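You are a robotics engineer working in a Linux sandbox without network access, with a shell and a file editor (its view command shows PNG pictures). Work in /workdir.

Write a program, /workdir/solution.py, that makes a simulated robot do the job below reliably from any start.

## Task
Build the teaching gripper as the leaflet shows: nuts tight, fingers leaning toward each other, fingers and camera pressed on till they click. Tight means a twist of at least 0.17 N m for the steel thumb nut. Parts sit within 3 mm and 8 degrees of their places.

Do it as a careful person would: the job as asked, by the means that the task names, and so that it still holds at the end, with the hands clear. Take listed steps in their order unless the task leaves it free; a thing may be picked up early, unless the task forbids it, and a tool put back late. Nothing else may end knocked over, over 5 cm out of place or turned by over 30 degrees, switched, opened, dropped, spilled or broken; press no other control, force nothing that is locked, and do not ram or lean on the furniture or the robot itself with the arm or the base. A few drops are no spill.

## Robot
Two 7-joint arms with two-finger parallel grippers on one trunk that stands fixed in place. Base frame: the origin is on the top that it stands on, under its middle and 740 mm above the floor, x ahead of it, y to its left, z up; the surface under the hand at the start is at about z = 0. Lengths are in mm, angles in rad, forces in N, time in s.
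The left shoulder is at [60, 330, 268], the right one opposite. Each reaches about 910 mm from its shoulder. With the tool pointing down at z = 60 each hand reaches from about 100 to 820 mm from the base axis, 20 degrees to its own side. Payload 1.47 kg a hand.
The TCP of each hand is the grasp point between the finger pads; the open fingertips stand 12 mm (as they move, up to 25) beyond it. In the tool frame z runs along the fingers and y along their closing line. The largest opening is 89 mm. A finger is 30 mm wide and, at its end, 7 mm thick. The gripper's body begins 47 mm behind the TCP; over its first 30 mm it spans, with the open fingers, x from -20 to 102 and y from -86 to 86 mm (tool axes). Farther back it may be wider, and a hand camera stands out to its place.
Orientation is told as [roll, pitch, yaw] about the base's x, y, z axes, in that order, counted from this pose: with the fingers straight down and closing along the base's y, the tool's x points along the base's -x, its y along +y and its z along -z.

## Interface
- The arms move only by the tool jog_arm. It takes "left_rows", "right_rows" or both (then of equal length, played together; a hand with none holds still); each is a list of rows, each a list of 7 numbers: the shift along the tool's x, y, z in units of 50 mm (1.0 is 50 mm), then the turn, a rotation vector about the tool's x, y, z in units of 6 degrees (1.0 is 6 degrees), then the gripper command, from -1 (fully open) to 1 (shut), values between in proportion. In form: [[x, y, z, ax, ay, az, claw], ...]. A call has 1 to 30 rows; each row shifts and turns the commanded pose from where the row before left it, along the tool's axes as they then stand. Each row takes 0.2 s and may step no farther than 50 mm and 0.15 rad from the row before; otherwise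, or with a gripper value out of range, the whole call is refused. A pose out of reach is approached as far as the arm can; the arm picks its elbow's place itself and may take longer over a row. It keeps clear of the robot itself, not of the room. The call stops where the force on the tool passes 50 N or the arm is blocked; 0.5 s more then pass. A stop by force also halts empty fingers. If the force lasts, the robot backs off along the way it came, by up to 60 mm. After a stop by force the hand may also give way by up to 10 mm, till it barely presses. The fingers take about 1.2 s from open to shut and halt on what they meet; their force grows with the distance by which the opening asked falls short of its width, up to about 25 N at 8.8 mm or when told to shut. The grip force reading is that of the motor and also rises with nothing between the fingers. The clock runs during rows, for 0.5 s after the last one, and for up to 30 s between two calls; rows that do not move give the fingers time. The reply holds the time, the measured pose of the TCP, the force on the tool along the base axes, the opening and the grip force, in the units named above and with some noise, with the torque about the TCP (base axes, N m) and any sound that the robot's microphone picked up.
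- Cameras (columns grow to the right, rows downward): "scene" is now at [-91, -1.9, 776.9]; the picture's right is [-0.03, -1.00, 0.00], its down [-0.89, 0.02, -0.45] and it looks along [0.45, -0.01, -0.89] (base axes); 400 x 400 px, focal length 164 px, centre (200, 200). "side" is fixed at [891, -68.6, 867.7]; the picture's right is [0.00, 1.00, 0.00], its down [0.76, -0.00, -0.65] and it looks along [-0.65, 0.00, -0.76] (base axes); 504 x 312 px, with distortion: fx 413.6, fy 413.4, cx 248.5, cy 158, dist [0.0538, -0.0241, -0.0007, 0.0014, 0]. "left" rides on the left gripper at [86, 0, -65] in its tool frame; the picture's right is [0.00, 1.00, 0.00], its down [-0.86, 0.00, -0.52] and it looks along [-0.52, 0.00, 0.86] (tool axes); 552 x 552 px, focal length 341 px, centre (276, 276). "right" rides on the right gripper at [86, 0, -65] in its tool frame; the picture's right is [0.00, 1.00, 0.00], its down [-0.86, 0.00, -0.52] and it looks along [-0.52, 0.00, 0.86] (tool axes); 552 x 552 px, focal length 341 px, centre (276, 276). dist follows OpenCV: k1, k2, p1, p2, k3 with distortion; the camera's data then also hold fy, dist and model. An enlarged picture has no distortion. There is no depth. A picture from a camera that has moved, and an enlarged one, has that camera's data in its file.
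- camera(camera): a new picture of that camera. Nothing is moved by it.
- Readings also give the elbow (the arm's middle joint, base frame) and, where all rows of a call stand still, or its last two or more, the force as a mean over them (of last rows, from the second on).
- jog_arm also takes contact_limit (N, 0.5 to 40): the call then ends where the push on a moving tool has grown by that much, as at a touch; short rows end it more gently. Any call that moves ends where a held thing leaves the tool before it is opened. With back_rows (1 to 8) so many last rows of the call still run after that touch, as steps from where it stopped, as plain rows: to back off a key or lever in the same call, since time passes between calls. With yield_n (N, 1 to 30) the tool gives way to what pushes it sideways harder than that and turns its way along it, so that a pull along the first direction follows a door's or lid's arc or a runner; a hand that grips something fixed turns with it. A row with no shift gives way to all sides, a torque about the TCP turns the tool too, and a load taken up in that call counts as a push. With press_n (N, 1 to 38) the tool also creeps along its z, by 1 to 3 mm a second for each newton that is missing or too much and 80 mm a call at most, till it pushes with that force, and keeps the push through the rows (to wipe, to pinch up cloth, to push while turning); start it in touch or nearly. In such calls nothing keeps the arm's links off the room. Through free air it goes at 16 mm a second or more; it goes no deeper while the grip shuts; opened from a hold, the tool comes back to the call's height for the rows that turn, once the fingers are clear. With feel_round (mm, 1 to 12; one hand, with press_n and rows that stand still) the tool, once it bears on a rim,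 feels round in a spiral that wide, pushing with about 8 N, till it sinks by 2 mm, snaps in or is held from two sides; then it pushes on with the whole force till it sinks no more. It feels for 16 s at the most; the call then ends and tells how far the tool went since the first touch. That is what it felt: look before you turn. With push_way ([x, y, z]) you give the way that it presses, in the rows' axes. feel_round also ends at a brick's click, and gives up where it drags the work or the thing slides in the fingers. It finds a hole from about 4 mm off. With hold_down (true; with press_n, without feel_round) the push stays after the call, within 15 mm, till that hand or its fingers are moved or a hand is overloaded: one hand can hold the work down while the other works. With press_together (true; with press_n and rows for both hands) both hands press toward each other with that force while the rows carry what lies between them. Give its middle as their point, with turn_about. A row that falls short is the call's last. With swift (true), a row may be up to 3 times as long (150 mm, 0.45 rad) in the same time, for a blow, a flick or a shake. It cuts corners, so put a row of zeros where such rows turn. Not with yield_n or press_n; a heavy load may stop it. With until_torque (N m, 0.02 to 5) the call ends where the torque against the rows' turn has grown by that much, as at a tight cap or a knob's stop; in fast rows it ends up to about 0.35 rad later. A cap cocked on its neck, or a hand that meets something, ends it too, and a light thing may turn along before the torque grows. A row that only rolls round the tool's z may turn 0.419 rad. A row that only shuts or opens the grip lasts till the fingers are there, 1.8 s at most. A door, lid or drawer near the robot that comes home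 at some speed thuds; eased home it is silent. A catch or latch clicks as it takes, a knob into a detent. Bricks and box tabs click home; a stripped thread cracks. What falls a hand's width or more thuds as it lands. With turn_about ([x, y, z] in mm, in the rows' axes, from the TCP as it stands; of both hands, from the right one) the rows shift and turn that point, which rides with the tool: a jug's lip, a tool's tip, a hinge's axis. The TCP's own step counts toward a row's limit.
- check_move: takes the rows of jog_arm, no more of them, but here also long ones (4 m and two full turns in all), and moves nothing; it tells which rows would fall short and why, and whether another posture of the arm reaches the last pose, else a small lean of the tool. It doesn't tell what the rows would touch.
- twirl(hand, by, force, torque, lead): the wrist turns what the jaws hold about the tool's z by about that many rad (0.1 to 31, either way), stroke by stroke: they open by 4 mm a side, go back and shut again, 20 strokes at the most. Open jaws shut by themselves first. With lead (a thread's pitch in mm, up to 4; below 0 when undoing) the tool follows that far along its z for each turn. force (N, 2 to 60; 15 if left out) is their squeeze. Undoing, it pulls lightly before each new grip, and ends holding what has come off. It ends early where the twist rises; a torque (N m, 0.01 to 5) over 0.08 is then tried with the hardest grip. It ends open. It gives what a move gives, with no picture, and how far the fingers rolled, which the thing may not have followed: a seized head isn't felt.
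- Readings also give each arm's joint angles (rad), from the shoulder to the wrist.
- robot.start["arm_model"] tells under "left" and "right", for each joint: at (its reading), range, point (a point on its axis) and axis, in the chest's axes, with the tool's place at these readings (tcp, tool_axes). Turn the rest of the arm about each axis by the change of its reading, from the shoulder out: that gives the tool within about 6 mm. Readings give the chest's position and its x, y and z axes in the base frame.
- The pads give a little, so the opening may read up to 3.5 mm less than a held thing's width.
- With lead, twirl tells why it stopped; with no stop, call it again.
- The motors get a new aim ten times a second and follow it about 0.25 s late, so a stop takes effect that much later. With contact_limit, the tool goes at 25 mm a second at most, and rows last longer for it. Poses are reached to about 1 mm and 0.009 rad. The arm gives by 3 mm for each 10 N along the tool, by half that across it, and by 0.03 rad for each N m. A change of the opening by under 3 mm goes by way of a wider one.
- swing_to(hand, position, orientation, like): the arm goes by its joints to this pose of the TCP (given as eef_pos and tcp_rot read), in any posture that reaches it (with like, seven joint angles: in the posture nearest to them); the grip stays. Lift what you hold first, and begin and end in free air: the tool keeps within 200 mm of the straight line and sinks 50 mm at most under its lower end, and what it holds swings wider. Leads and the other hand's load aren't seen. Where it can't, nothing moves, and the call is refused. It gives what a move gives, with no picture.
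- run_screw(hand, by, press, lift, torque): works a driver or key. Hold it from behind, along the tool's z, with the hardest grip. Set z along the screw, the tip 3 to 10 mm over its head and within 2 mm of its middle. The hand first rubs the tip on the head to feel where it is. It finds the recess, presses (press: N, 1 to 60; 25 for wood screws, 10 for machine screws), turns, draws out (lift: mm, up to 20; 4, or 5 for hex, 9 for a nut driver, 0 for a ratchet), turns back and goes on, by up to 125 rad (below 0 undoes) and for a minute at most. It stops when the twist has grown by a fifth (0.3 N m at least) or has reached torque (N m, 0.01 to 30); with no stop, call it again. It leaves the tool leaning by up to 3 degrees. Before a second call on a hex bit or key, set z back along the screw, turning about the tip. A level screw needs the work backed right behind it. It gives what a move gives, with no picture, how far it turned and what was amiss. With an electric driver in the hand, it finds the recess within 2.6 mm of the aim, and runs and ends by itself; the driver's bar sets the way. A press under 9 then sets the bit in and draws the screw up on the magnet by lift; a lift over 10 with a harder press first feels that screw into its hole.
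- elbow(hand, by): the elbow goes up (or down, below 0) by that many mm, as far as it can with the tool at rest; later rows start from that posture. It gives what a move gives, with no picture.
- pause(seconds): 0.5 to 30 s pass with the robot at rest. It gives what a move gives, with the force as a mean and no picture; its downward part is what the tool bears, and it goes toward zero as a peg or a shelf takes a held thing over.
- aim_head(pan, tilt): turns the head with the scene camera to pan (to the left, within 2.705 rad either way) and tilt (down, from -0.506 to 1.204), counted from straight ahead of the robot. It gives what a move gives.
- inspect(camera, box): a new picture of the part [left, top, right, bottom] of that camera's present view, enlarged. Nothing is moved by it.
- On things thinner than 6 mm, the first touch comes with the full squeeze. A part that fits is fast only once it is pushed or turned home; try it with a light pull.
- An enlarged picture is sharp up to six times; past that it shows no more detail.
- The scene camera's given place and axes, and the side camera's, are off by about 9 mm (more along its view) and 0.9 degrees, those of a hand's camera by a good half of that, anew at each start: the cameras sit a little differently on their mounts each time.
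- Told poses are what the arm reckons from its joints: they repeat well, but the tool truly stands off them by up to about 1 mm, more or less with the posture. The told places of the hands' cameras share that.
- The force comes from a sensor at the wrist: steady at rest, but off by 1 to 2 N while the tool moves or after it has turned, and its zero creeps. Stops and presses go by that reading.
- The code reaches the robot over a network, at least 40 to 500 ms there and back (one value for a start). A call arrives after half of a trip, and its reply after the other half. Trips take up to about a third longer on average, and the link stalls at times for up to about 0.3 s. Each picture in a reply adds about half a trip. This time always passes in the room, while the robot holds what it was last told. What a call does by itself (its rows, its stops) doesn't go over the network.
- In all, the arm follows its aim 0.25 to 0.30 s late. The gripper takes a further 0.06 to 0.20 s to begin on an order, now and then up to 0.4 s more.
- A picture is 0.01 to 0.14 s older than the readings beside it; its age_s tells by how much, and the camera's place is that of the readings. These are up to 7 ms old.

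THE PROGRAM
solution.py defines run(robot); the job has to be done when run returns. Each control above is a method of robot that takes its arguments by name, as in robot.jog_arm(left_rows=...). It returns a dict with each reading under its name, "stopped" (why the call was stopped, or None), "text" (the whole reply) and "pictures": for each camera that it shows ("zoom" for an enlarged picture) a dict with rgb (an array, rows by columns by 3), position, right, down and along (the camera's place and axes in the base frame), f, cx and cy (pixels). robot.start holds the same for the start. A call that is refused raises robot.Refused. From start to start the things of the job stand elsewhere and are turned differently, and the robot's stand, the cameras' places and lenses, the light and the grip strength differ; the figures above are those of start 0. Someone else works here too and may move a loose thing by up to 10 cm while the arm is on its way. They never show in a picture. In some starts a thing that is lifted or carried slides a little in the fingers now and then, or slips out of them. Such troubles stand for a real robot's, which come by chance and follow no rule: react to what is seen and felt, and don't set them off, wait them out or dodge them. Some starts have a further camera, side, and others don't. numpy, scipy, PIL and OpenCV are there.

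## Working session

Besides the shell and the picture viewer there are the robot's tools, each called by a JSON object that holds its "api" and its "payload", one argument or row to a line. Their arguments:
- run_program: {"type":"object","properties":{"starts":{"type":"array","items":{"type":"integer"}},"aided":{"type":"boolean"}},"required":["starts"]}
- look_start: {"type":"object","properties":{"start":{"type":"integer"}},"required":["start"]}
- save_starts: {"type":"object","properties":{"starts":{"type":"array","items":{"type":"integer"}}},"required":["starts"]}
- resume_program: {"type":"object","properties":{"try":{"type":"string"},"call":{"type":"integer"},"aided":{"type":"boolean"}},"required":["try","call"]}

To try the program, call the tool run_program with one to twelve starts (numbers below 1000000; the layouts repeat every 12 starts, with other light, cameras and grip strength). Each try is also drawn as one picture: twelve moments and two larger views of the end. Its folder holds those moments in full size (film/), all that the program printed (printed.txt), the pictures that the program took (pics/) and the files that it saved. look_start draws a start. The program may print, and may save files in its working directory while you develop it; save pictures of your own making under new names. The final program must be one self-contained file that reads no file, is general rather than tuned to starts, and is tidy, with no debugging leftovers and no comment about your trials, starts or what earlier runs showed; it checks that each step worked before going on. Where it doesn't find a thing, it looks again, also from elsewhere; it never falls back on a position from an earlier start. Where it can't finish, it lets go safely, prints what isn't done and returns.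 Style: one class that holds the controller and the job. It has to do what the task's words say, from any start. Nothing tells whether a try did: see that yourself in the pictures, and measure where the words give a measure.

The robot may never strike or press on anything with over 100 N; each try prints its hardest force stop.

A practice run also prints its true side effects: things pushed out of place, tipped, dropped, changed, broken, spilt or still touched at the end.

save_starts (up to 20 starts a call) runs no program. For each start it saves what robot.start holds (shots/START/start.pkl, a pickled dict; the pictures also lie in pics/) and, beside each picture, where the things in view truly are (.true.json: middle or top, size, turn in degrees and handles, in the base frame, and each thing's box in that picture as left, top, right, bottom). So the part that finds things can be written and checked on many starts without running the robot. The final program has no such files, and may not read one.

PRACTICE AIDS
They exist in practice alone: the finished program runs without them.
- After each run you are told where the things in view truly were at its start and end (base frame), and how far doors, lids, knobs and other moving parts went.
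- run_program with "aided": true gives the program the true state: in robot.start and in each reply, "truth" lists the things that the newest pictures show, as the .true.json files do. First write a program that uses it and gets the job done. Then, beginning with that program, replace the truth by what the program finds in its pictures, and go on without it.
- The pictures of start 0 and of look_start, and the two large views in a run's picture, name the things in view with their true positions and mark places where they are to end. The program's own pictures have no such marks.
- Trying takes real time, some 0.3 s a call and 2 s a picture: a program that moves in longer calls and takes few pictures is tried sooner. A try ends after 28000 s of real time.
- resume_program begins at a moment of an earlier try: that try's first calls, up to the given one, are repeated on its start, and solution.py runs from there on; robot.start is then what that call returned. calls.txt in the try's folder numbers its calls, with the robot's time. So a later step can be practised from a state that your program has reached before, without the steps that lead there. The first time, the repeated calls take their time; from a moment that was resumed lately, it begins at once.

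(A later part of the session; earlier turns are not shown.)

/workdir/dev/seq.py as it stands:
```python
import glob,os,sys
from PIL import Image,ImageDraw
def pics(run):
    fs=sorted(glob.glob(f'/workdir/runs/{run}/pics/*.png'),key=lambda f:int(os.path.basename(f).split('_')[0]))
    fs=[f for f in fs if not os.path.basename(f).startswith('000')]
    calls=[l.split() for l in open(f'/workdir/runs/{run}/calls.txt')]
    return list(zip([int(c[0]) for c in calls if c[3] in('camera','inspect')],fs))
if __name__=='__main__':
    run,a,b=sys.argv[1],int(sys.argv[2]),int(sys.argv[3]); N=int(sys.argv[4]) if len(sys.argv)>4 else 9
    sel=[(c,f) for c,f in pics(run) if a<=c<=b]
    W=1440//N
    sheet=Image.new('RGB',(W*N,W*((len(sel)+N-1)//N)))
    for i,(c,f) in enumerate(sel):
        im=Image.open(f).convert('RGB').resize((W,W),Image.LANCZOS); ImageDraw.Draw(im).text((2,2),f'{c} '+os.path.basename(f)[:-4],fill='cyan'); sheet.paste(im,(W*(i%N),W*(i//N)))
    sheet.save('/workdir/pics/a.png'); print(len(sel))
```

View /workdir/pics/a.png

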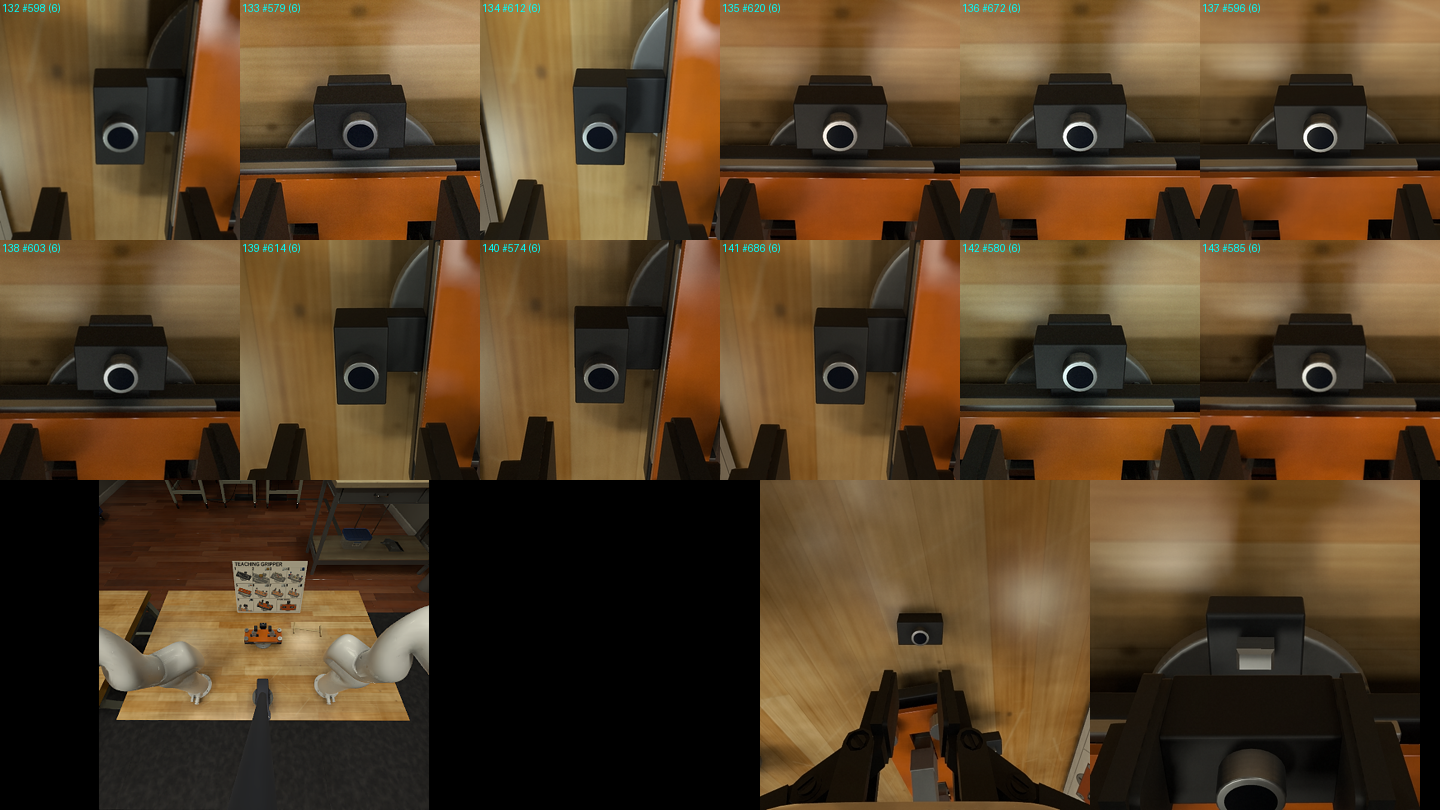

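View /workdir/pics/b.png

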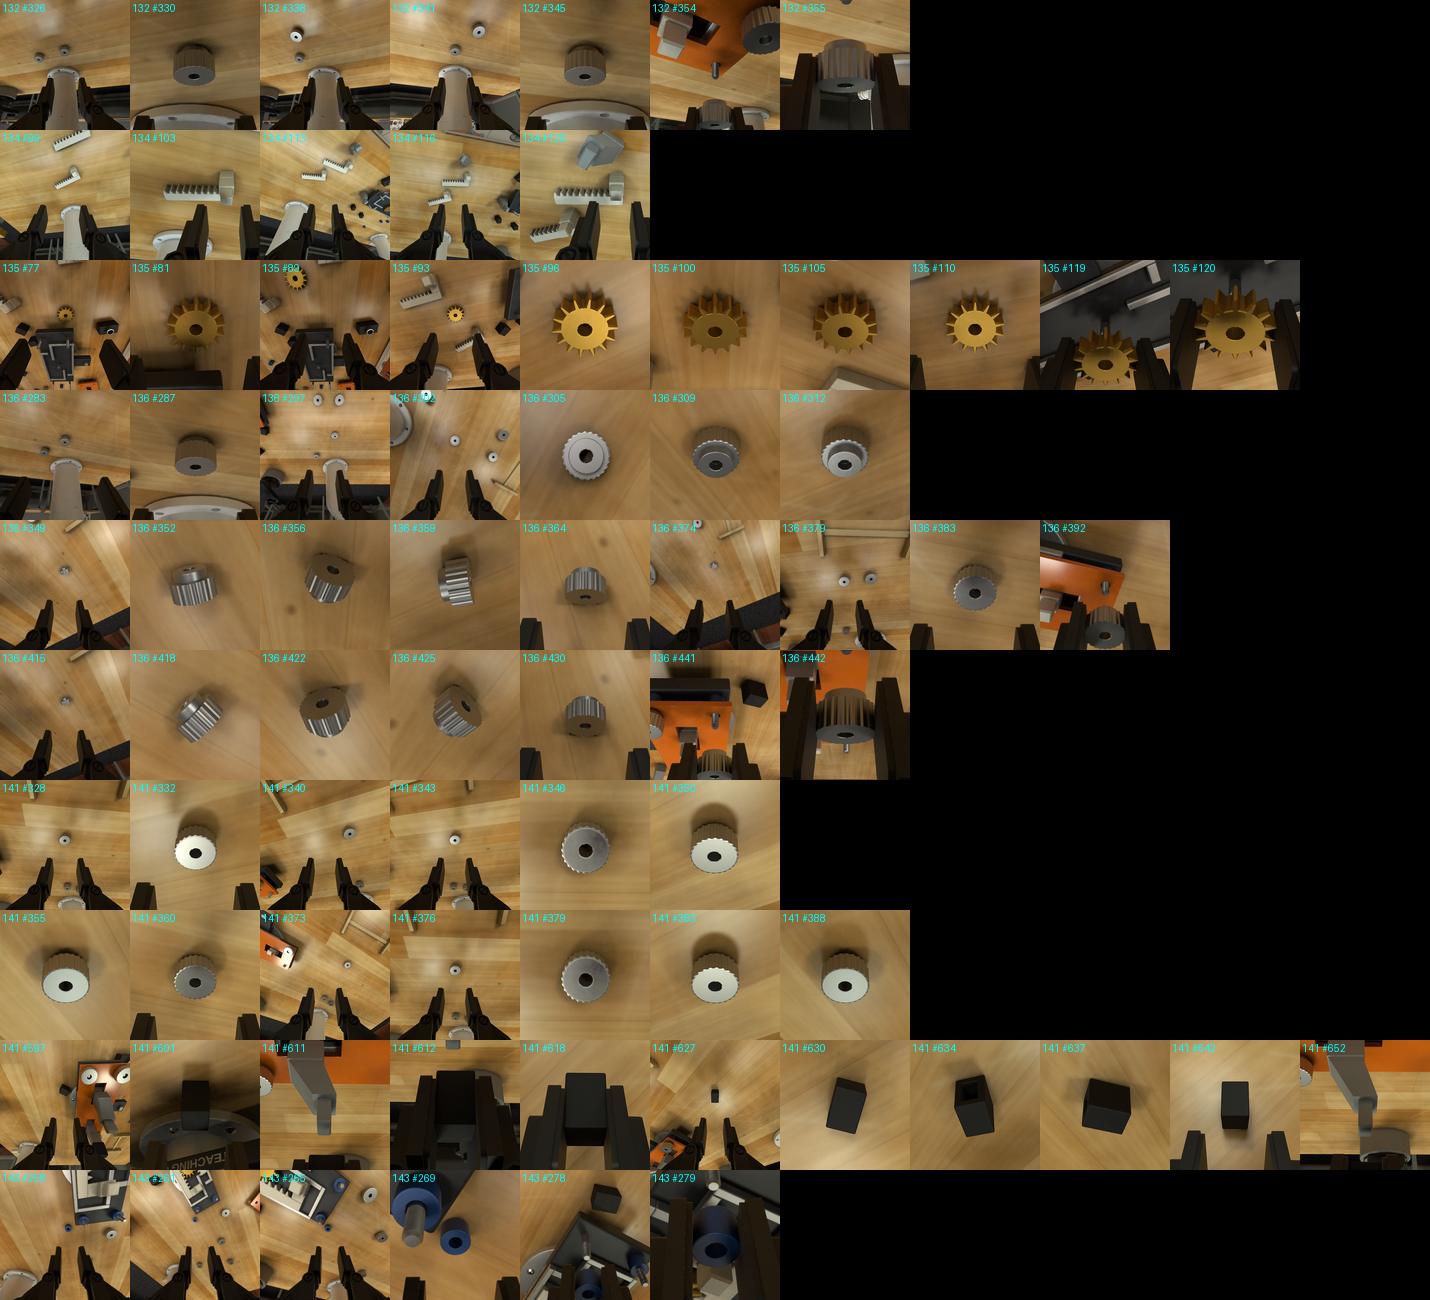

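```bash
cd /workdir/runs; p(){ echo "== $1"; awk -v a=$2 -v b=$3 '$1>=a&&$1<=b{printf "%s:%s(%.1f) ",$1,$4,$2-t} {t=$2} END{print ""}' 034_start$1/calls.txt; }; p 132 330 341; p 132 345 354; p 134 103 116; p 135 81 93; p 136 287 302; p 141 332 343; p 141 360 376; p 141 611 627; p 143 255 269; grep -h -v -E "^[0-9]+ [0-9.]+ s [a-z_]+$" 034_start*/calls.txt | head -5
cd /workdir/dev; python - <<'E'
from seq import pics
from PIL import Image, ImageDraw
sheet=Image.new('RGB',(1400,560))
calls=[l.split() for l in open('/workdir/runs/034_start137/calls.txt')]
tw=[int(c[0]) for c,d in zip(calls,calls[1:]) if c[3]=='twirl' and d[3]!='twirl']
P=pics('034_start137')
for i,t in enumerate(tw):
    c,f=[x for x in P if x[0]>t][0]
    im=Image.open(f).convert('RGB').resize((210,210)); ImageDraw.Draw(im).text((2,2),f'137 #{c}',fill='cyan'); sheet.paste(im,(210*i,0))
for i,(s,c0) in enumerate([(132,326),(132,338),(134,99),(134,113)]):
    f=dict(pics(f'034_start{s}'))[c0]
    im=Image.open(f).convert('RGB').resize((350,350)); ImageDraw.Draw(im).text((2,2),f'{s} #{c0}',fill='cyan'); sheet.paste(im,(350*i,210))
sheet.save('/workdir/pics/c.png')
E
```

```text
== 132
330:inspect(0.6) 331:jog_arm(1.7) 332:jog_arm(2.9) 333:jog_arm(2.3) 334:jog_arm(2.3) 335:jog_arm(2.2) 336:check_move(4.2) 337:jog_arm(4.1) 338:camera(0.6) 339:check_move(5.7) 340:jog_arm(4.5) 341:camera(0.5) 
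== 132
345:inspect(0.6) 346:jog_arm(1.8) 347:jog_arm(3.0) 348:jog_arm(2.2) 349:jog_arm(4.3) 350:jog_arm(1.5) 351:check_move(0.5) 352:jog_arm(5.0) 353:jog_arm(1.4) 354:inspect(0.5) 
== 134
103:inspect(0.0) 104:jog_arm(3.6) 105:jog_arm(2.5) 106:jog_arm(1.8) 107:jog_arm(3.6) 108:jog_arm(1.0) 109:jog_arm(1.6) 110:jog_arm(2.0) 111:check_move(0.6) 112:jog_arm(3.4) 113:camera(0.1) 114:check_move(6.7) 115:jog_arm(4.0) 116:camera(0.0) 
== 135
81:inspect(0.2) 82:jog_arm(1.6) 83:jog_arm(2.7) 84:jog_arm(2.2) 85:jog_arm(2.3) 86:jog_arm(2.0) 87:check_move(7.2) 88:jog_arm(5.0) 89:camera(0.4) 90:check_move(7.4) 91:jog_arm(6.8) 92:jog_arm(1.7) 93:camera(0.3) 
== 136
287:inspect(0.1) 288:jog_arm(1.1) 289:jog_arm(2.4) 290:jog_arm(1.8) 291:jog_arm(3.6) 292:jog_arm(0.8) 293:jog_arm(1.8) 294:jog_arm(2.0) 295:check_move(0.5) 296:jog_arm(4.0) 297:camera(0.1) 298:check_move(15.0) 299:jog_arm(6.6) 300:jog_arm(1.6) 301:elbow(1.4) 302:camera(0.1) 
== 141
332:inspect(0.1) 333:jog_arm(1.1) 334:jog_arm(2.6) 335:jog_arm(1.8) 336:jog_arm(1.8) 337:jog_arm(2.0) 338:check_move(3.6) 339:jog_arm(3.4) 340:camera(0.1) 341:check_move(3.4) 342:jog_arm(3.4) 343:camera(0.1) 
== 141
360:inspect(0.1) 361:jog_arm(1.1) 362:jog_arm(2.6) 363:jog_arm(1.8) 364:jog_arm(3.8) 365:jog_arm(1.0) 366:check_move(0.2) 367:jog_arm(2.4) 368:jog_arm(1.0) 369:jog_arm(1.8) 370:jog_arm(2.0) 371:check_move(0.4) 372:jog_arm(3.2) 373:camera(0.1) 374:check_move(4.8) 375:jog_arm(3.6) 376:camera(0.0) 
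== 141
611:inspect(0.1) 612:inspect(0.9) 613:jog_arm(1.8) 614:check_move(1.5) 615:jog_arm(6.6) 616:jog_arm(2.0) 617:jog_arm(1.0) 618:inspect(0.0) 619:check_move(1.0) 620:jog_arm(1.2) 621:jog_arm(3.6) 622:jog_arm(1.6) 623:jog_arm(2.0) 624:check_move(1.6) 625:jog_arm(6.5) 626:jog_arm(1.8) 627:camera(0.1) 
== 143
255:check_move(0.5) 256:jog_arm(6.7) 257:jog_arm(3.4) 258:camera(0.1) 259:check_move(1.0) 260:jog_arm(4.2) 261:camera(0.1) 262:check_move(7.3) 263:jog_arm(5.0) 264:elbow(1.1) 265:camera(0.1) 266:jog_arm(5.5) 267:check_move(0.1) 268:jog_arm(3.8) 269:inspect(0.1) 
```

View /workdir/pics/c.png

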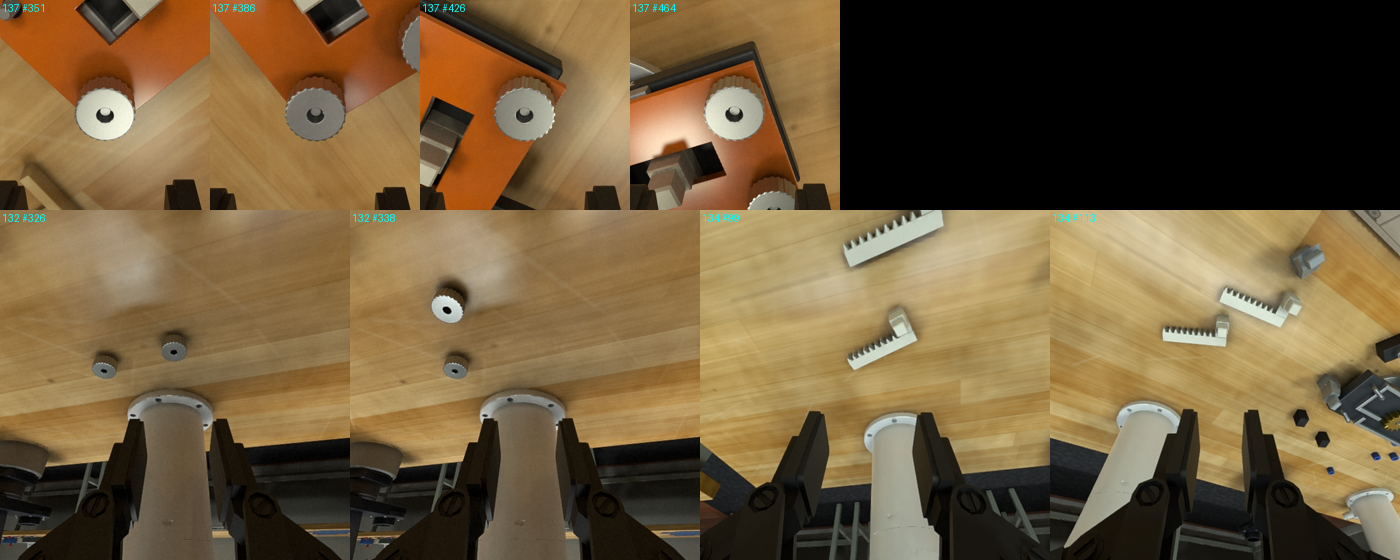

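```bash
cd /workdir; head -40 solution.py; grep -n -i -E "print\(|open\(|pickle|truth|start [0-9]|earlier|trial|debug|^class |^import|^from" solution.py; cmp solution.py runs/034_start143/solution.py && echo same
```

```text
"""Builds the teaching gripper in the leaflet's order.

The parts are found, and measured in the jaws and in their seats, by fitting their edges to the pictures.
Each one is lowered by touch and then checked by sight; one that was moved or has fallen is looked for anew.
"""
import functools
import itertools
from collections import namedtuple

import cv2
import numpy as np
from scipy.optimize import least_squares
from scipy.spatial import ConvexHull
from scipy.spatial.transform import Rotation

DEG = np.pi / 180
UP = np.array([0.0, 0.0, 1.0])


# ---------------------------------------------------------------- poses (4 x 4 matrices, mm)

def pose(x=0.0, y=0.0, z=0.0, yaw=0.0, pitch=0.0, roll=0.0):
    T = np.eye(4)
    T[:3, :3] = Rotation.from_euler("xyz", [roll, pitch, yaw]).as_matrix()
    T[:3, 3] = x, y, z
    return T


def inverse(T):
    out = np.eye(4)
    out[:3, :3] = T[:3, :3].T
    out[:3, 3] = -T[:3, :3].T @ T[:3, 3]
    return out


def apply(T, points):
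    return np.asarray(points, float) @ T[:3, :3].T + T[:3, 3]


def nudged(T, step):
6:import functools
7:import itertools
8:from collections import namedtuple
10:import cv2
11:import numpy as np
12:from scipy.optimize import least_squares
13:from scipy.spatial import ConvexHull
14:from scipy.spatial.transform import Rotation
1126:class Builder:
1927:    print("Not done: " + ", ".join(undone) if undone else "The gripper is built.")
same
```

{"api": "run_program", "payload": {
  "starts": [144,145,146,147,148,149,150,151,152,153,154,155]
}}

```text
start 144: the program ran to its end; ended at 2990 s after 775 calls; force stops 0; side effects: none; picture: runs/035_start144/film.png
truly, at the start (base frame, mm): brass pinion middle [236.0, 118.0, 6.0], turned -108.0 degrees; toothed rack middle [250.0, 276.0, 20.0], turned -101.0 degrees; toothed rack middle [338.0, 283.0, 20.0], turned -75.0 degrees; spacer middle [219.0, -90.0, 7.0], turned -117.0 degrees; spacer middle [120.0, -188.0, 7.0], turned -117.0 degrees; spacer middle [397.0, -124.0, 7.0], turned -89.0 degrees; spacer middle [207.0, -229.0, 7.0], turned -99.0 degrees; slotted cover middle [469.0, -313.0, 19.0], turned -93.0 degrees; rubber tip middle [263.0, 14.0, 12.0], turned -63.0 degrees; rubber tip middle [210.0, 5.0, 12.0], turned -77.0 degrees; steel thumb nut middle [187.0, -294.0, 8.0], turned -122.0 degrees; steel thumb nut middle [194.0, -372.0, 8.0], turned -90.0 degrees; steel thumb nut middle [318.0, -266.0, 8.0], turned -79.0 degrees; steel thumb nut middle [275.0, -332.0, 8.0], turned -117.0 degrees; gripper finger middle [370.0, 154.0, 34.0], turned -64.0 degrees; gripper finger middle [415.0, 276.0, 34.0], turned -88.0 degrees
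truly, at the end (base frame, mm): brass pinion middle [330.0, 0.0, 51.0], turned 142.0 degrees; toothed rack middle [317.0, -14.0, 65.0], turned -90.0 degrees; toothed rack middle [343.0, 13.0, 65.0], turned 90.0 degrees; spacer middle [358.0, 93.0, 51.0], turned 79.0 degrees; spacer middle [303.0, -94.0, 51.0], turned -69.0 degrees; spacer middle [304.0, 93.0, 51.0], turned 27.0 degrees; spacer middle [357.0, -94.0, 51.0], turned -164.0 degrees; slotted cover middle [330.0, -1.0, 60.0], turned -90.0 degrees; rubber tip middle [330.0, 37.0, 133.0], turned -90.0 degrees; rubber tip middle [330.0, -38.0, 133.0], turned 90.0 degrees; steel thumb nut middle [357.0, -93.0, 71.0], turned -110.0 degrees; steel thumb nut middle [303.0, -93.0, 71.0], turned -69.0 degrees; steel thumb nut middle [357.0, 93.0, 71.0], turned -167.0 degrees; steel thumb nut middle [303.0, 93.0, 71.0], turned -96.0 degrees; gripper finger middle [330.0, 46.0, 105.0], turned 90.0 degrees; gripper finger middle [330.0, -46.0, 105.0], turned -90.0 degrees
The gripper is built.

start 145: the program ran to its end; ended at 2267 s after 733 calls; force stops 0; side effects: none; picture: runs/035_start145/film.png
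truly, at the start (base frame, mm): brass pinion middle [279.0, 158.0, 6.0], turned -103.0 degrees; toothed rack middle [206.0, 316.0, 20.0], turned -83.0 degrees; toothed rack middle [275.0, 247.0, 20.0], turned -89.0 degrees; spacer middle [100.0, -42.0, 7.0], turned -95.0 degrees; spacer middle [219.0, -187.0, 7.0], turned -77.0 degrees; spacer middle [174.0, -150.0, 7.0], turned -122.0 degrees; spacer middle [294.0, -217.0, 7.0], turned -109.0 degrees; slotted cover middle [421.0, -212.0, 19.0], turned -83.0 degrees; rubber tip middle [186.0, -77.0, 12.0], turned -74.0 degrees; rubber tip middle [241.0, -61.0, 12.0], turned -66.0 degrees; steel thumb nut middle [333.0, -174.0, 8.0], turned -126.0 degrees; steel thumb nut middle [180.0, -257.0, 8.0], turned -58.0 degrees; steel thumb nut middle [275.0, -284.0, 8.0], turned -76.0 degrees; steel thumb nut middle [195.0, -359.0, 8.0], turned -105.0 degrees; gripper finger middle [459.0, 124.0, 34.0], turned -96.0 degrees; gripper finger middle [389.0, 289.0, 34.0], turned -108.0 degrees
truly, at the end (base frame, mm): brass pinion middle [330.0, 0.0, 51.0], turned -64.0 degrees; toothed rack middle [343.0, 13.0, 65.0], turned 90.0 degrees; toothed rack middle [317.0, -13.0, 65.0], turned -90.0 degrees; spacer middle [357.0, -93.0, 51.0], turned 145.0 degrees; spacer middle [357.0, 92.0, 51.0], turned -7.0 degrees; spacer middle [303.0, 93.0, 51.0], turned 25.0 degrees; spacer middle [302.0, -93.0, 51.0], turned -48.0 degrees; slotted cover middle [331.0, 0.0, 60.0], turned -90.0 degrees; rubber tip middle [330.0, -36.0, 133.0], turned -90.0 degrees; rubber tip middle [331.0, 36.0, 133.0], turned 90.0 degrees; steel thumb nut middle [303.0, 93.0, 71.0], turned -159.0 degrees; steel thumb nut middle [357.0, 93.0, 71.0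], turned -64.0 degrees; steel thumb nut middle [303.0, -93.0, 71.0], turned -13.0 degrees; steel thumb nut middle [357.0, -93.0, 71.0], turned -157.0 degrees; gripper finger middle [330.0, -45.0, 105.0], turned -90.0 degrees; gripper finger middle [330.0, 45.0, 105.0], turned 90.0 degrees
The gripper is built.

start 146: the program ran to its end; ended at 3014 s after 859 calls; force stops 0; side effects: none; picture: runs/035_start146/film.png
truly, at the start (base frame, mm): brass pinion middle [277.0, 185.0, 6.0], turned -110.0 degrees; toothed rack middle [256.0, 327.0, 20.0], turned -74.0 degrees; toothed rack middle [365.0, 291.0, 20.0], turned -83.0 degrees; spacer middle [118.0, -107.0, 7.0], turned -72.0 degrees; spacer middle [271.0, -131.0, 7.0], turned -114.0 degrees; spacer middle [235.0, -181.0, 7.0], turned -74.0 degrees; spacer middle [215.0, -146.0, 7.0], turned -103.0 degrees; slotted cover middle [508.0, -280.0, 19.0], turned -111.0 degrees; rubber tip middle [230.0, 96.0, 12.0], turned -71.0 degrees; rubber tip middle [203.0, 13.0, 12.0], turned -67.0 degrees; steel thumb nut middle [213.0, -317.0, 8.0], turned -121.0 degrees; steel thumb nut middle [252.0, -395.0, 8.0], turned -68.0 degrees; steel thumb nut middle [361.0, -277.0, 8.0], turned -100.0 degrees; steel thumb nut middle [334.0, -339.0, 8.0], turned -77.0 degrees; gripper finger middle [313.0, 117.0, 34.0], turned -86.0 degrees; gripper finger middle [426.0, 275.0, 34.0], turned -116.0 degrees
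truly, at the end (base frame, mm): brass pinion middle [330.0, 0.0, 51.0], turned -64.0 degrees; toothed rack middle [317.0, -14.0, 65.0], turned -90.0 degrees; toothed rack middle [343.0, 14.0, 65.0], turned 90.0 degrees; spacer middle [304.0, -93.0, 51.0], turned 142.0 degrees; spacer middle [304.0, 93.0, 51.0], turned -18.0 degrees; spacer middle [358.0, -93.0, 51.0], turned -59.0 degrees; spacer middle [357.0, 93.0, 51.0], turned -119.0 degrees; slotted cover middle [330.0, 0.0, 60.0], turned -90.0 degrees; rubber tip middle [331.0, 37.0, 133.0], turned -90.0 degrees; rubber tip middle [331.0, -37.0, 133.0], turned 90.0 degrees; steel thumb nut middle [357.0, -93.0, 71.0], turned 176.0 degrees; steel thumb nut middle [303.0, -93.0, 71.0], turned 108.0 degrees; steel thumb nut middle [357.0, 93.0, 71.0], turned -76.0 degrees; steel thumb nut middle [303.0, 93.0, 71.0], turned -9.0 degrees; gripper finger middle [330.0, 46.0, 105.0], turned 90.0 degrees; gripper finger middle [330.0, -46.0, 105.0], turned -90.0 degrees
The gripper is built.

start 147: the program ran to its end; ended at 1994 s after 633 calls; force stops 0; side effects: none; picture: runs/035_start147/film.png
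truly, at the start (base frame, mm): brass pinion middle [354.0, 125.0, 6.0], turned -106.0 degrees; toothed rack middle [222.0, 185.0, 20.0], turned -64.0 degrees; toothed rack middle [365.0, 263.0, 20.0], turned -86.0 degrees; spacer middle [316.0, -244.0, 7.0], turned -57.0 degrees; spacer middle [176.0, -126.0, 7.0], turned -105.0 degrees; spacer middle [157.0, -48.0, 7.0], turned -117.0 degrees; spacer middle [308.0, -168.0, 7.0], turned -63.0 degrees; slotted cover middle [453.0, -287.0, 19.0], turned -76.0 degrees; rubber tip middle [265.0, 54.0, 12.0], turned -77.0 degrees; rubber tip middle [247.0, 95.0, 12.0], turned -125.0 degrees; steel thumb nut middle [181.0, -293.0, 8.0], turned -63.0 degrees; steel thumb nut middle [237.0, -267.0, 8.0], turned -62.0 degrees; steel thumb nut middle [277.0, -326.0, 8.0], turned -88.0 degrees; steel thumb nut middle [258.0, -384.0, 8.0], turned -79.0 degrees; gripper finger middle [497.0, 181.0, 34.0], turned -90.0 degrees; gripper finger middle [498.0, 283.0, 34.0], turned -103.0 degrees
truly, at the end (base frame, mm): brass pinion middle [330.0, 0.0, 51.0], turned 141.0 degrees; toothed rack middle [343.0, 14.0, 65.0], turned 90.0 degrees; toothed rack middle [317.0, -14.0, 65.0], turned -90.0 degrees; spacer middle [357.0, 93.0, 51.0], turned -141.0 degrees; spacer middle [304.0, 93.0, 51.0], turned -46.0 degrees; spacer middle [302.0, -93.0, 51.0], turned -112.0 degrees; spacer middle [357.0, -93.0, 51.0], turned -112.0 degrees; slotted cover middle [331.0, 0.0, 60.0], turned 90.0 degrees; rubber tip middle [330.0, 37.0, 133.0], turned -89.0 degrees; rubber tip middle [330.0, -37.0, 133.0], turned 90.0 degrees; steel thumb nut middle [357.0, -93.0, 71.0], turned -68.0 degrees; steel thumb nut middle [357.0, 93.0, 71.0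], turned -52.0 degrees; steel thumb nut middle [303.0, 93.0, 71.0], turned -32.0 degrees; steel thumb nut middle [303.0, -93.0, 71.0], turned -70.0 degrees; gripper finger middle [330.0, 46.0, 105.0], turned 90.0 degrees; gripper finger middle [330.0, -46.0, 105.0], turned -90.0 degrees
The gripper is built.

start 148: the program ran to its end; ended at 3208 s after 929 calls; force stops 0; side effects: none; picture: runs/035_start148/film.png
truly, at the start (base frame, mm): brass pinion middle [223.0, 102.0, 6.0], turned -57.0 degrees; toothed rack middle [221.0, 266.0, 20.0], turned -87.0 degrees; toothed rack middle [295.0, 281.0, 20.0], turned -78.0 degrees; spacer middle [161.0, -172.0, 7.0], turned -108.0 degrees; spacer middle [85.0, -94.0, 7.0], turned -92.0 degrees; spacer middle [390.0, -38.0, 7.0], turned -91.0 degrees; spacer middle [269.0, -262.0, 7.0], turned -82.0 degrees; slotted cover middle [437.0, -306.0, 19.0], turned -98.0 degrees; rubber tip middle [167.0, -3.0, 12.0], turned -56.0 degrees; rubber tip middle [259.0, -66.0, 12.0], turned -110.0 degrees; steel thumb nut middle [199.0, -287.0, 8.0], turned -74.0 degrees; steel thumb nut middle [140.0, -239.0, 8.0], turned -92.0 degrees; steel thumb nut middle [349.0, -256.0, 8.0], turned -76.0 degrees; steel thumb nut middle [349.0, -316.0, 8.0], turned -85.0 degrees; gripper finger middle [435.0, 66.0, 34.0], turned -77.0 degrees; gripper finger middle [434.0, 201.0, 34.0], turned -119.0 degrees
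truly, at the end (base frame, mm): brass pinion middle [330.0, 0.0, 51.0], turned -40.0 degrees; toothed rack middle [343.0, 13.0, 65.0], turned 89.0 degrees; toothed rack middle [317.0, -13.0, 65.0], turned -90.0 degrees; spacer middle [303.0, -93.0, 51.0], turned 109.0 degrees; spacer middle [357.0, -93.0, 51.0], turned 153.0 degrees; spacer middle [303.0, 92.0, 51.0], turned 69.0 degrees; spacer middle [356.0, 93.0, 51.0], turned 174.0 degrees; slotted cover middle [330.0, 0.0, 60.0], turned -90.0 degrees; rubber tip middle [167.0, -3.0, 12.0], turned -56.0 degrees; rubber tip middle [259.0, -66.0, 12.0], turned -110.0 degrees; steel thumb nut middle [303.0, -93.0, 71.0], turned -78.0 degrees; steel thumb nut middle [357.0, -93.0, 71.0], turned -128.0 degrees; steel thumb nut middle [357.0, 93.0, 71.0], turned -17.0 degrees; steel thumb nut middle [303.0, 93.0, 71.0], turned -60.0 degrees; gripper finger middle [330.0, -45.0, 105.0], turned -90.0 degrees; gripper finger middle [360.0, 315.0, 9.0], turned 90.0 degrees
Not done: finger 2, tip 1, tip 2, camera

start 149: the program ran to its end; ended at 2167 s after 663 calls; force stops 0; side effects: none; picture: runs/035_start149/film.png
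truly, at the start (base frame, mm): brass pinion middle [238.0, 195.0, 6.0], turned -123.0 degrees; toothed rack middle [143.0, 227.0, 20.0], turned -113.0 degrees; toothed rack middle [256.0, 290.0, 20.0], turned -123.0 degrees; spacer middle [237.0, -149.0, 7.0], turned -117.0 degrees; spacer middle [322.0, -229.0, 7.0], turned -81.0 degrees; spacer middle [276.0, -165.0, 7.0], turned -73.0 degrees; spacer middle [258.0, -231.0, 7.0], turned -61.0 degrees; slotted cover middle [407.0, -277.0, 19.0], turned -98.0 degrees; rubber tip middle [164.0, 24.0, 12.0], turned -66.0 degrees; rubber tip middle [215.0, 6.0, 12.0], turned -113.0 degrees; steel thumb nut middle [157.0, -240.0, 8.0], turned -84.0 degrees; steel thumb nut middle [194.0, -374.0, 8.0], turned -108.0 degrees; steel thumb nut middle [265.0, -278.0, 8.0], turned -72.0 degrees; steel thumb nut middle [294.0, -381.0, 8.0], turned -64.0 degrees; gripper finger middle [351.0, 258.0, 34.0], turned -62.0 degrees; gripper finger middle [494.0, 220.0, 34.0], turned -114.0 degrees
truly, at the end (base frame, mm): brass pinion middle [330.0, 0.0, 51.0], turned -115.0 degrees; toothed rack middle [343.0, 13.0, 65.0], turned 90.0 degrees; toothed rack middle [317.0, -15.0, 65.0], turned -90.0 degrees; spacer middle [357.0, 93.0, 51.0], turned -136.0 degrees; spacer middle [357.0, -93.0, 51.0], turned -139.0 degrees; spacer middle [304.0, 93.0, 51.0], turned 15.0 degrees; spacer middle [303.0, -93.0, 51.0], turned 178.0 degrees; slotted cover middle [330.0, 0.0, 60.0], turned -90.0 degrees; rubber tip middle [330.0, 37.0, 133.0], turned -90.0 degrees; rubber tip middle [331.0, -37.0, 133.0], turned 90.0 degrees; steel thumb nut middle [303.0, -93.0, 71.0], turned -124.0 degrees; steel thumb nut middle [357.0, -93.0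, 71.0], turned -87.0 degrees; steel thumb nut middle [303.0, 93.0, 71.0], turned 18.0 degrees; steel thumb nut middle [357.0, 93.0, 71.0], turned 14.0 degrees; gripper finger middle [330.0, -47.0, 105.0], turned -90.0 degrees; gripper finger middle [330.0, 45.0, 105.0], turned 90.0 degrees
The gripper is built.

start 150: the program ran to its end; ended at 1913 s after 588 calls; force stops 0; side effects: none; picture: runs/035_start150/film.png
truly, at the start (base frame, mm): brass pinion middle [166.0, 142.0, 6.0], turned -101.0 degrees; toothed rack middle [168.0, 297.0, 20.0], turned -75.0 degrees; toothed rack middle [289.0, 293.0, 20.0], turned -77.0 degrees; spacer middle [125.0, -85.0, 7.0], turned -61.0 degrees; spacer middle [224.0, -178.0, 7.0], turned -115.0 degrees; spacer middle [286.0, -114.0, 7.0], turned -77.0 degrees; spacer middle [264.0, -187.0, 7.0], turned -86.0 degrees; slotted cover middle [406.0, -328.0, 19.0], turned -83.0 degrees; rubber tip middle [228.0, -58.0, 12.0], turned -82.0 degrees; rubber tip middle [217.0, 82.0, 12.0], turned -106.0 degrees; steel thumb nut middle [124.0, -159.0, 8.0], turned -96.0 degrees; steel thumb nut middle [140.0, -211.0, 8.0], turned -118.0 degrees; steel thumb nut middle [326.0, -166.0, 8.0], turned -118.0 degrees; steel thumb nut middle [284.0, -316.0, 8.0], turned -71.0 degrees; gripper finger middle [444.0, 175.0, 34.0], turned -115.0 degrees; gripper finger middle [501.0, 266.0, 34.0], turned -59.0 degrees
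truly, at the end (base frame, mm): brass pinion middle [330.0, 0.0, 51.0], turned -64.0 degrees; toothed rack middle [343.0, 14.0, 65.0], turned 90.0 degrees; toothed rack middle [317.0, -14.0, 65.0], turned -90.0 degrees; spacer middle [303.0, -92.0, 51.0], turned -34.0 degrees; spacer middle [357.0, 93.0, 51.0], turned -84.0 degrees; spacer middle [303.0, 93.0, 51.0], turned 5.0 degrees; spacer middle [357.0, -93.0, 51.0], turned -70.0 degrees; slotted cover middle [330.0, -1.0, 60.0], turned 90.0 degrees; rubber tip middle [330.0, 37.0, 133.0], turned 90.0 degrees; rubber tip middle [331.0, -37.0, 133.0], turned 90.0 degrees; steel thumb nut middle [357.0, 93.0, 71.0], turned -158.0 degrees; steel thumb nut middle [303.0, 93.0, 71.0], turned -158.0 degrees; steel thumb nut middle [357.0, -93.0, 71.0], turned -149.0 degrees; steel thumb nut middle [303.0, -93.0, 71.0], turned -19.0 degrees; gripper finger middle [330.0, -46.0, 105.0], turned -90.0 degrees; gripper finger middle [330.0, 46.0, 105.0], turned 90.0 degrees
The gripper is built.

start 151: the program ran to its end; ended at 2140 s after 1012 calls; force stops 0; side effects: none; picture: runs/035_start151/film.png
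truly, at the start (base frame, mm): brass pinion middle [241.0, 160.0, 6.0], turned -89.0 degrees; toothed rack middle [157.0, 198.0, 20.0], turned -82.0 degrees; toothed rack middle [340.0, 264.0, 20.0], turned -103.0 degrees; spacer middle [130.0, -119.0, 7.0], turned -86.0 degrees; spacer middle [334.0, -241.0, 7.0], turned -101.0 degrees; spacer middle [283.0, -149.0, 7.0], turned -84.0 degrees; spacer middle [195.0, -148.0, 7.0], turned -98.0 degrees; slotted cover middle [413.0, -252.0, 19.0], turned -93.0 degrees; rubber tip middle [225.0, -56.0, 12.0], turned -93.0 degrees; rubber tip middle [261.0, 11.0, 12.0], turned -94.0 degrees; steel thumb nut middle [141.0, -192.0, 8.0], turned -82.0 degrees; steel thumb nut middle [149.0, -348.0, 8.0], turned -75.0 degrees; steel thumb nut middle [270.0, -282.0, 8.0], turned -105.0 degrees; gripper finger middle [465.0, 61.0, 34.0], turned -111.0 degrees; gripper finger middle [450.0, 198.0, 34.0], turned -79.0 degrees; wrist camera middle [384.0, 107.0, 15.0], turned 6.0 degrees
truly, at the end (base frame, mm): brass pinion middle [330.0, 0.0, 51.0], turned -65.0 degrees; toothed rack middle [343.0, 14.0, 65.0], turned 90.0 degrees; toothed rack middle [317.0, -15.0, 65.0], turned -90.0 degrees; spacer middle [356.0, -93.0, 51.0], turned -70.0 degrees; spacer middle [302.0, -93.0, 51.0], turned -30.0 degrees; spacer middle [304.0, 93.0, 51.0], turned 7.0 degrees; spacer middle [357.0, 93.0, 51.0], turned -70.0 degrees; slotted cover middle [330.0, 0.0, 60.0], turned -90.0 degrees; rubber tip middle [331.0, -38.0, 133.0], turned 90.0 degrees; rubber tip middle [331.0, 37.0, 133.0], turned 90.0 degrees; steel thumb nut middle [357.0, -93.0, 71.0], turned -146.0 degrees; steel thumb nut middle [303.0, 93.0, 71.0], turned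 139.0 degrees; steel thumb nut middle [303.0, -93.0, 71.0], turned -160.0 degrees; steel thumb nut middle [357.0, 93.0, 71.0], turned -47.0 degrees; gripper finger middle [330.0, -47.0, 105.0], turned -90.0 degrees; gripper finger middle [331.0, 46.0, 105.0], turned 90.0 degrees
The gripper is built.

start 152: the program ran to its end; ended at 1928 s after 581 calls; force stops 0; side effects: none; picture: runs/035_start152/film.png
truly, at the start (base frame, mm): brass pinion middle [295.0, 75.0, 6.0], turned -114.0 degrees; toothed rack middle [100.0, 175.0, 20.0], turned -115.0 degrees; toothed rack middle [279.0, 206.0, 20.0], turned -107.0 degrees; spacer middle [164.0, -202.0, 7.0], turned -69.0 degrees; spacer middle [280.0, -234.0, 7.0], turned -98.0 degrees; spacer middle [109.0, -126.0, 7.0], turned -117.0 degrees; spacer middle [159.0, -266.0, 7.0], turned -62.0 degrees; slotted cover middle [439.0, -342.0, 19.0], turned -108.0 degrees; rubber tip middle [214.0, -95.0, 12.0], turned -68.0 degrees; rubber tip middle [202.0, 73.0, 12.0], turned -78.0 degrees; steel thumb nut middle [328.0, -259.0, 8.0], turned -60.0 degrees; steel thumb nut middle [326.0, -435.0, 8.0], turned -115.0 degrees; steel thumb nut middle [222.0, -339.0, 8.0], turned -74.0 degrees; steel thumb nut middle [265.0, -285.0, 8.0], turned -111.0 degrees; gripper finger middle [383.0, 150.0, 34.0], turned -109.0 degrees; gripper finger middle [342.0, 267.0, 34.0], turned -92.0 degrees
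truly, at the end (base frame, mm): brass pinion middle [280.0, -50.0, 51.0], turned 142.0 degrees; toothed rack middle [267.0, -64.0, 65.0], turned -90.0 degrees; toothed rack middle [293.0, -36.0, 65.0], turned 90.0 degrees; spacer middle [252.0, 43.0, 51.0], turned -139.0 degrees; spacer middle [307.0, 43.0, 51.0], turned -23.0 degrees; spacer middle [253.0, -143.0, 51.0], turned -111.0 degrees; spacer middle [307.0, -143.0, 51.0], turned -103.0 degrees; slotted cover middle [280.0, -49.0, 60.0], turned -90.0 degrees; rubber tip middle [281.0, -13.0, 133.0], turned -90.0 degrees; rubber tip middle [280.0, -88.0, 133.0], turned -90.0 degrees; steel thumb nut middle [253.0, 43.0, 71.0], turned -48.0 degrees; steel thumb nut middle [307.0, -143.0, 71.0], turned -72.0 degrees; steel thumb nut middle [307.0, 43.0, 71.0], turned -53.0 degrees; steel thumb nut middle [253.0, -143.0, 71.0], turned -117.0 degrees; gripper finger middle [280.0, -96.0, 105.0], turned -90.0 degrees; gripper finger middle [280.0, -4.0, 105.0], turned 90.0 degrees
The gripper is built.

start 153: the program ran to its end; ended at 1962 s after 631 calls; force stops 0; side effects: none; picture: runs/035_start153/film.png
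truly, at the start (base frame, mm): brass pinion middle [160.0, 59.0, 6.0], turned -84.0 degrees; toothed rack middle [151.0, 246.0, 20.0], turned -82.0 degrees; toothed rack middle [340.0, 260.0, 20.0], turned -115.0 degrees; spacer middle [163.0, -43.0, 7.0], turned -101.0 degrees; spacer middle [386.0, -174.0, 7.0], turned -129.0 degrees; slotted cover middle [525.0, -286.0, 19.0], turned -85.0 degrees; rubber tip middle [262.0, 34.0, 12.0], turned -121.0 degrees; rubber tip middle [227.0, 105.0, 12.0], turned -132.0 degrees; steel thumb nut middle [204.0, -296.0, 8.0], turned -95.0 degrees; steel thumb nut middle [191.0, -343.0, 8.0], turned -107.0 degrees; steel thumb nut middle [398.0, -273.0, 8.0], turned -73.0 degrees; steel thumb nut middle [402.0, -355.0, 8.0], turned -126.0 degrees; gripper finger middle [387.0, 174.0, 34.0], turned -47.0 degrees; gripper finger middle [425.0, 265.0, 34.0], turned -106.0 degrees; wrist camera middle [395.0, 99.0, 15.0], turned -3.0 degrees; leaflet middle [584.0, 91.0, 133.0], turned -84.0 degrees
truly, at the end (base frame, mm): brass pinion middle [330.0, 0.0, 51.0], turned -37.0 degrees; toothed rack middle [343.0, 14.0, 65.0], turned 90.0 degrees; toothed rack middle [317.0, -15.0, 65.0], turned -90.0 degrees; spacer middle [303.0, -92.0, 51.0], turned -109.0 degrees; spacer middle [358.0, 93.0, 51.0], turned 103.0 degrees; slotted cover middle [330.0, 0.0, 60.0], turned -90.0 degrees; rubber tip middle [331.0, 38.0, 133.0], turned -90.0 degrees; rubber tip middle [330.0, -38.0, 133.0], turned 90.0 degrees; steel thumb nut middle [357.0, -93.0, 71.0], turned -99.0 degrees; steel thumb nut middle [357.0, 93.0, 71.0], turned -127.0 degrees; steel thumb nut middle [303.0, 93.0, 71.0], turned -45.0 degrees; steel thumb nut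 middle [303.0, -93.0, 71.0], turned -47.0 degrees; gripper finger middle [330.0, -47.0, 105.0], turned -90.0 degrees; gripper finger middle [330.0, 46.0, 105.0], turned 90.0 degrees; wrist camera middle [402.0, 0.0, 60.0], turned -90.0 degrees
The gripper is built.

start 154: the program ran to its end; ended at 2354 s after 708 calls; force stops 0; side effects: none; picture: runs/035_start154/film.png
truly, at the start (base frame, mm): brass pinion middle [161.0, 143.0, 6.0], turned -114.0 degrees; toothed rack middle [237.0, 332.0, 20.0], turned -51.0 degrees; toothed rack middle [350.0, 280.0, 20.0], turned -128.0 degrees; spacer middle [219.0, -189.0, 7.0], turned -78.0 degrees; spacer middle [352.0, -116.0, 7.0], turned -86.0 degrees; spacer middle [392.0, -80.0, 7.0], turned -80.0 degrees; spacer middle [255.0, -227.0, 7.0], turned -82.0 degrees; slotted cover middle [439.0, -302.0, 19.0], turned -97.0 degrees; rubber tip middle [219.0, -79.0, 12.0], turned -57.0 degrees; rubber tip middle [282.0, -130.0, 12.0], turned -70.0 degrees; steel thumb nut middle [322.0, -209.0, 8.0], turned -105.0 degrees; steel thumb nut middle [160.0, -353.0, 8.0], turned -125.0 degrees; steel thumb nut middle [233.0, -304.0, 8.0], turned -73.0 degrees; steel thumb nut middle [316.0, -273.0, 8.0], turned -86.0 degrees; gripper finger middle [429.0, 203.0, 34.0], turned -78.0 degrees; gripper finger middle [342.0, 148.0, 34.0], turned -90.0 degrees
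truly, at the end (base frame, mm): brass pinion middle [330.0, 0.0, 51.0], turned -90.0 degrees; toothed rack middle [343.0, 13.0, 65.0], turned 90.0 degrees; toothed rack middle [317.0, -14.0, 65.0], turned -90.0 degrees; spacer middle [357.0, -92.0, 51.0], turned -144.0 degrees; spacer middle [303.0, 92.0, 51.0], turned 82.0 degrees; spacer middle [358.0, 93.0, 51.0], turned -7.0 degrees; spacer middle [302.0, -93.0, 51.0], turned 157.0 degrees; slotted cover middle [331.0, -1.0, 60.0], turned -90.0 degrees; rubber tip middle [329.0, -38.0, 133.0], turned 90.0 degrees; rubber tip middle [331.0, 37.0, 133.0], turned -91.0 degrees; steel thumb nut middle [357.0, -93.0, 71.0], turned -106.0 degrees; steel thumb nut middle [303.0, 93.0, 71.0], turned -141.0 degrees; steel thumb nut middle [357.0, 93.0, 71.0], turned -65.0 degrees; steel thumb nut middle [303.0, -93.0, 71.0], turned -108.0 degrees; gripper finger middle [330.0, 46.0, 105.0], turned 90.0 degrees; gripper finger middle [330.0, -46.0, 105.0], turned -90.0 degrees
The gripper is built.

start 155: the program ran to its end; ended at 2425 s after 772 calls; force stops 0; side effects: none; picture: runs/035_start155/film.png
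truly, at the start (base frame, mm): brass pinion middle [224.0, 180.0, 6.0], turned -74.0 degrees; toothed rack middle [162.0, 278.0, 20.0], turned -79.0 degrees; toothed rack middle [359.0, 324.0, 20.0], turned -70.0 degrees; spacer middle [177.0, -144.0, 7.0], turned -107.0 degrees; spacer middle [274.0, -127.0, 7.0], turned -107.0 degrees; spacer middle [196.0, -47.0, 7.0], turned -118.0 degrees; spacer middle [381.0, -231.0, 7.0], turned -85.0 degrees; slotted cover middle [539.0, -239.0, 19.0], turned -60.0 degrees; rubber tip middle [310.0, 120.0, 12.0], turned -72.0 degrees; rubber tip middle [235.0, 31.0, 12.0], turned -96.0 degrees; steel thumb nut middle [377.0, -158.0, 8.0], turned -79.0 degrees; steel thumb nut middle [180.0, -333.0, 8.0], turned -101.0 degrees; steel thumb nut middle [323.0, -259.0, 8.0], turned -84.0 degrees; steel thumb nut middle [318.0, -386.0, 8.0], turned -98.0 degrees; gripper finger middle [429.0, 141.0, 34.0], turned -66.0 degrees; gripper finger middle [426.0, 198.0, 34.0], turned -81.0 degrees
truly, at the end (base frame, mm): brass pinion middle [330.0, 0.0, 51.0], turned -168.0 degrees; toothed rack middle [343.0, 13.0, 65.0], turned 90.0 degrees; toothed rack middle [317.0, -14.0, 65.0], turned -90.0 degrees; spacer middle [303.0, -94.0, 51.0], turned 53.0 degrees; spacer middle [357.0, 92.0, 51.0], turned -139.0 degrees; spacer middle [357.0, -93.0, 51.0], turned -155.0 degrees; slotted cover middle [330.0, 0.0, 60.0], turned 90.0 degrees; rubber tip middle [331.0, 37.0, 133.0], turned 90.0 degrees; rubber tip middle [331.0, -37.0, 133.0], turned 90.0 degrees; steel thumb nut middle [303.0, 93.0, 71.0], turned 1.0 degrees; steel thumb nut middle [357.0, -93.0, 71.0], turned -171.0 degrees; steel thumb nut middle [303.0, -93.0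, 71.0], turned -64.0 degrees; steel thumb nut middle [357.0, 93.0, 71.0], turned -44.0 degrees; gripper finger middle [330.0, -46.0, 105.0], turned -90.0 degrees; gripper finger middle [331.0, 45.0, 105.0], turned 90.0 degrees; wrist camera middle [402.0, 0.0, 60.0], turned 90.0 degrees
The gripper is built.
```

```bash
cd /workdir/dev; for s in 144 145 146 147 148 149 150 151 152 153 154 155; do echo -n "$s: "; awk '$1>70{print $1,$4}' ../runs/035_start$s/calls.txt | awk '$2=="camera"{printf "%s ",$1} $2=="twirl"{printf "T"} END{print ""}'; done; python seq.py 035_start148 560 929 14; grep -n -A14 "^PARTS" p*.py | cut -c1-150
```

```text
144: 72 77 94 99 105 123 163 190 226 253 257 260 263 266 292 317 342 371 385 388 TTT428 454 457 TTTTT517 531 535 TTTT584 TTTTT637 663 690 718 744 
145: 72 76 100 127 161 190 217 242 249 257 293 337 371 415 440 TTT478 TTT515 TTT550 TTT589 617 651 679 704 
146: 73 78 85 88 126 151 182 211 241 271 298 324 TTT361 377 380 TTT431 TTT465 482 487 493 496 509 514 520 535 561 564 601 641 TTT696 721 734 737 777 801 827 
147: 75 98 130 163 186 210 241 271 300 TTT337 TTT372 TTT408 425 430 434 TTT489 515 545 574 599 
148: 72 77 103 127 163 175 178 183 189 204 209 213 218 222 227 231 236 240 244 249 255 259 264 268 276 281 364 389 426 453 481 TTT520 TTT557 571 574 TTT614 TTTT654 682 700 703 734 753 774 792 811 829 847 860 874 887 900 915 
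149: 73 96 123 157 181 215 245 270 297 TTT331 TTT371 TTT405 419 422 TTT473 498 515 518 532 537 579 607 633 
150: 71 76 100 125 154 183 211 240 269 297 TTT334 TTT371 TTT411 TTT452 476 501 530 558 
151: 72 77 102 128 159 186 211 234 259 284 TTT319 TTT355 TTT396 721 743 772 808 TTT871 897 925 953 980 
152: 74 79 103 128 167 194 220 244 271 297 TTT332 TTT369 TTT403 TTT447 470 496 521 547 
153: 72 77 101 128 161 193 216 248 277 302 TTT336 TTT374 TTT413 427 430 TTT484 510 539 568 596 
154: 71 76 99 126 163 189 221 251 275 299 TTT336 TTT374 392 397 425 428 464 TTT511 TTTT562 590 617 646 674 
155: 72 80 111 136 168 195 212 217 226 294 313 364 391 420 449 TTT488 TTTT523 TTT560 577 581 TTT635 660 689 716 740 
76
p2_shapes.py:84:PARTS = {
p2_shapes.py-85-    "pinion": Part(TOOTH_ANGLE, 7 * DEG, 0.45, 0.52, [(-0.9, 0.5), (-0.2, 0.2), (-0.7, 0.1)]),
p2_shapes.py-86-    "rack": Part(2 * np.pi, 4 * DEG, 0.5, 0.56, [(-0.7, 0.5), (-0.3, 0.0), (0.08, 0.5)]),
p2_shapes.py-87-    "spacer": Part(0.0, 1.0, 0.62, 0.68, [(-1.2, 0.1), (-0.45, 0.0), (0.32, 0.9)]),
p2_shapes.py-88-    "cover": Part(np.pi, 2 * DEG, 0.66, 0.72, [(-0.8, 0.2), (0.12, 0.6), (-1.2, 0.1)]),
p2_shapes.py-89-    "nut": Part(0.0, 1.0, 0.6, 0.5, [(-0.8, 0.7), (-0.35, 0.05), (0.0, 0.55)]),
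p2_shapes.py-90-    "finger": Part(2 * np.pi, 10 * DEG, 0.6, 0.62, [(-0.9, 0.1), (-0.3, 0.02), (0.12, 0.55)]),
p2_shapes.py-91-    "tip": Part(np.pi, 12 * DEG, 0.68, 0.72, [(-2.6, -0.35), (-0.25, 0.1), (-0.05, 0.45)]),
p2_shapes.py-92-    "camera": Part(np.pi, 9 * DEG, 0.65, 0.66, [(-2.6, -0.3), (-0.25, 0.1), (-0.05, 0.45)]),
p2_shapes.py-93-}
p2_shapes.py-94-
p2_shapes.py-95-
p2_shapes.py-96-@functools.lru_cache(maxsize=None)
p2_shapes.py-97-def symmetries(kind):
p2_shapes.py-98-    """The motions that leave a part as it is."""
```

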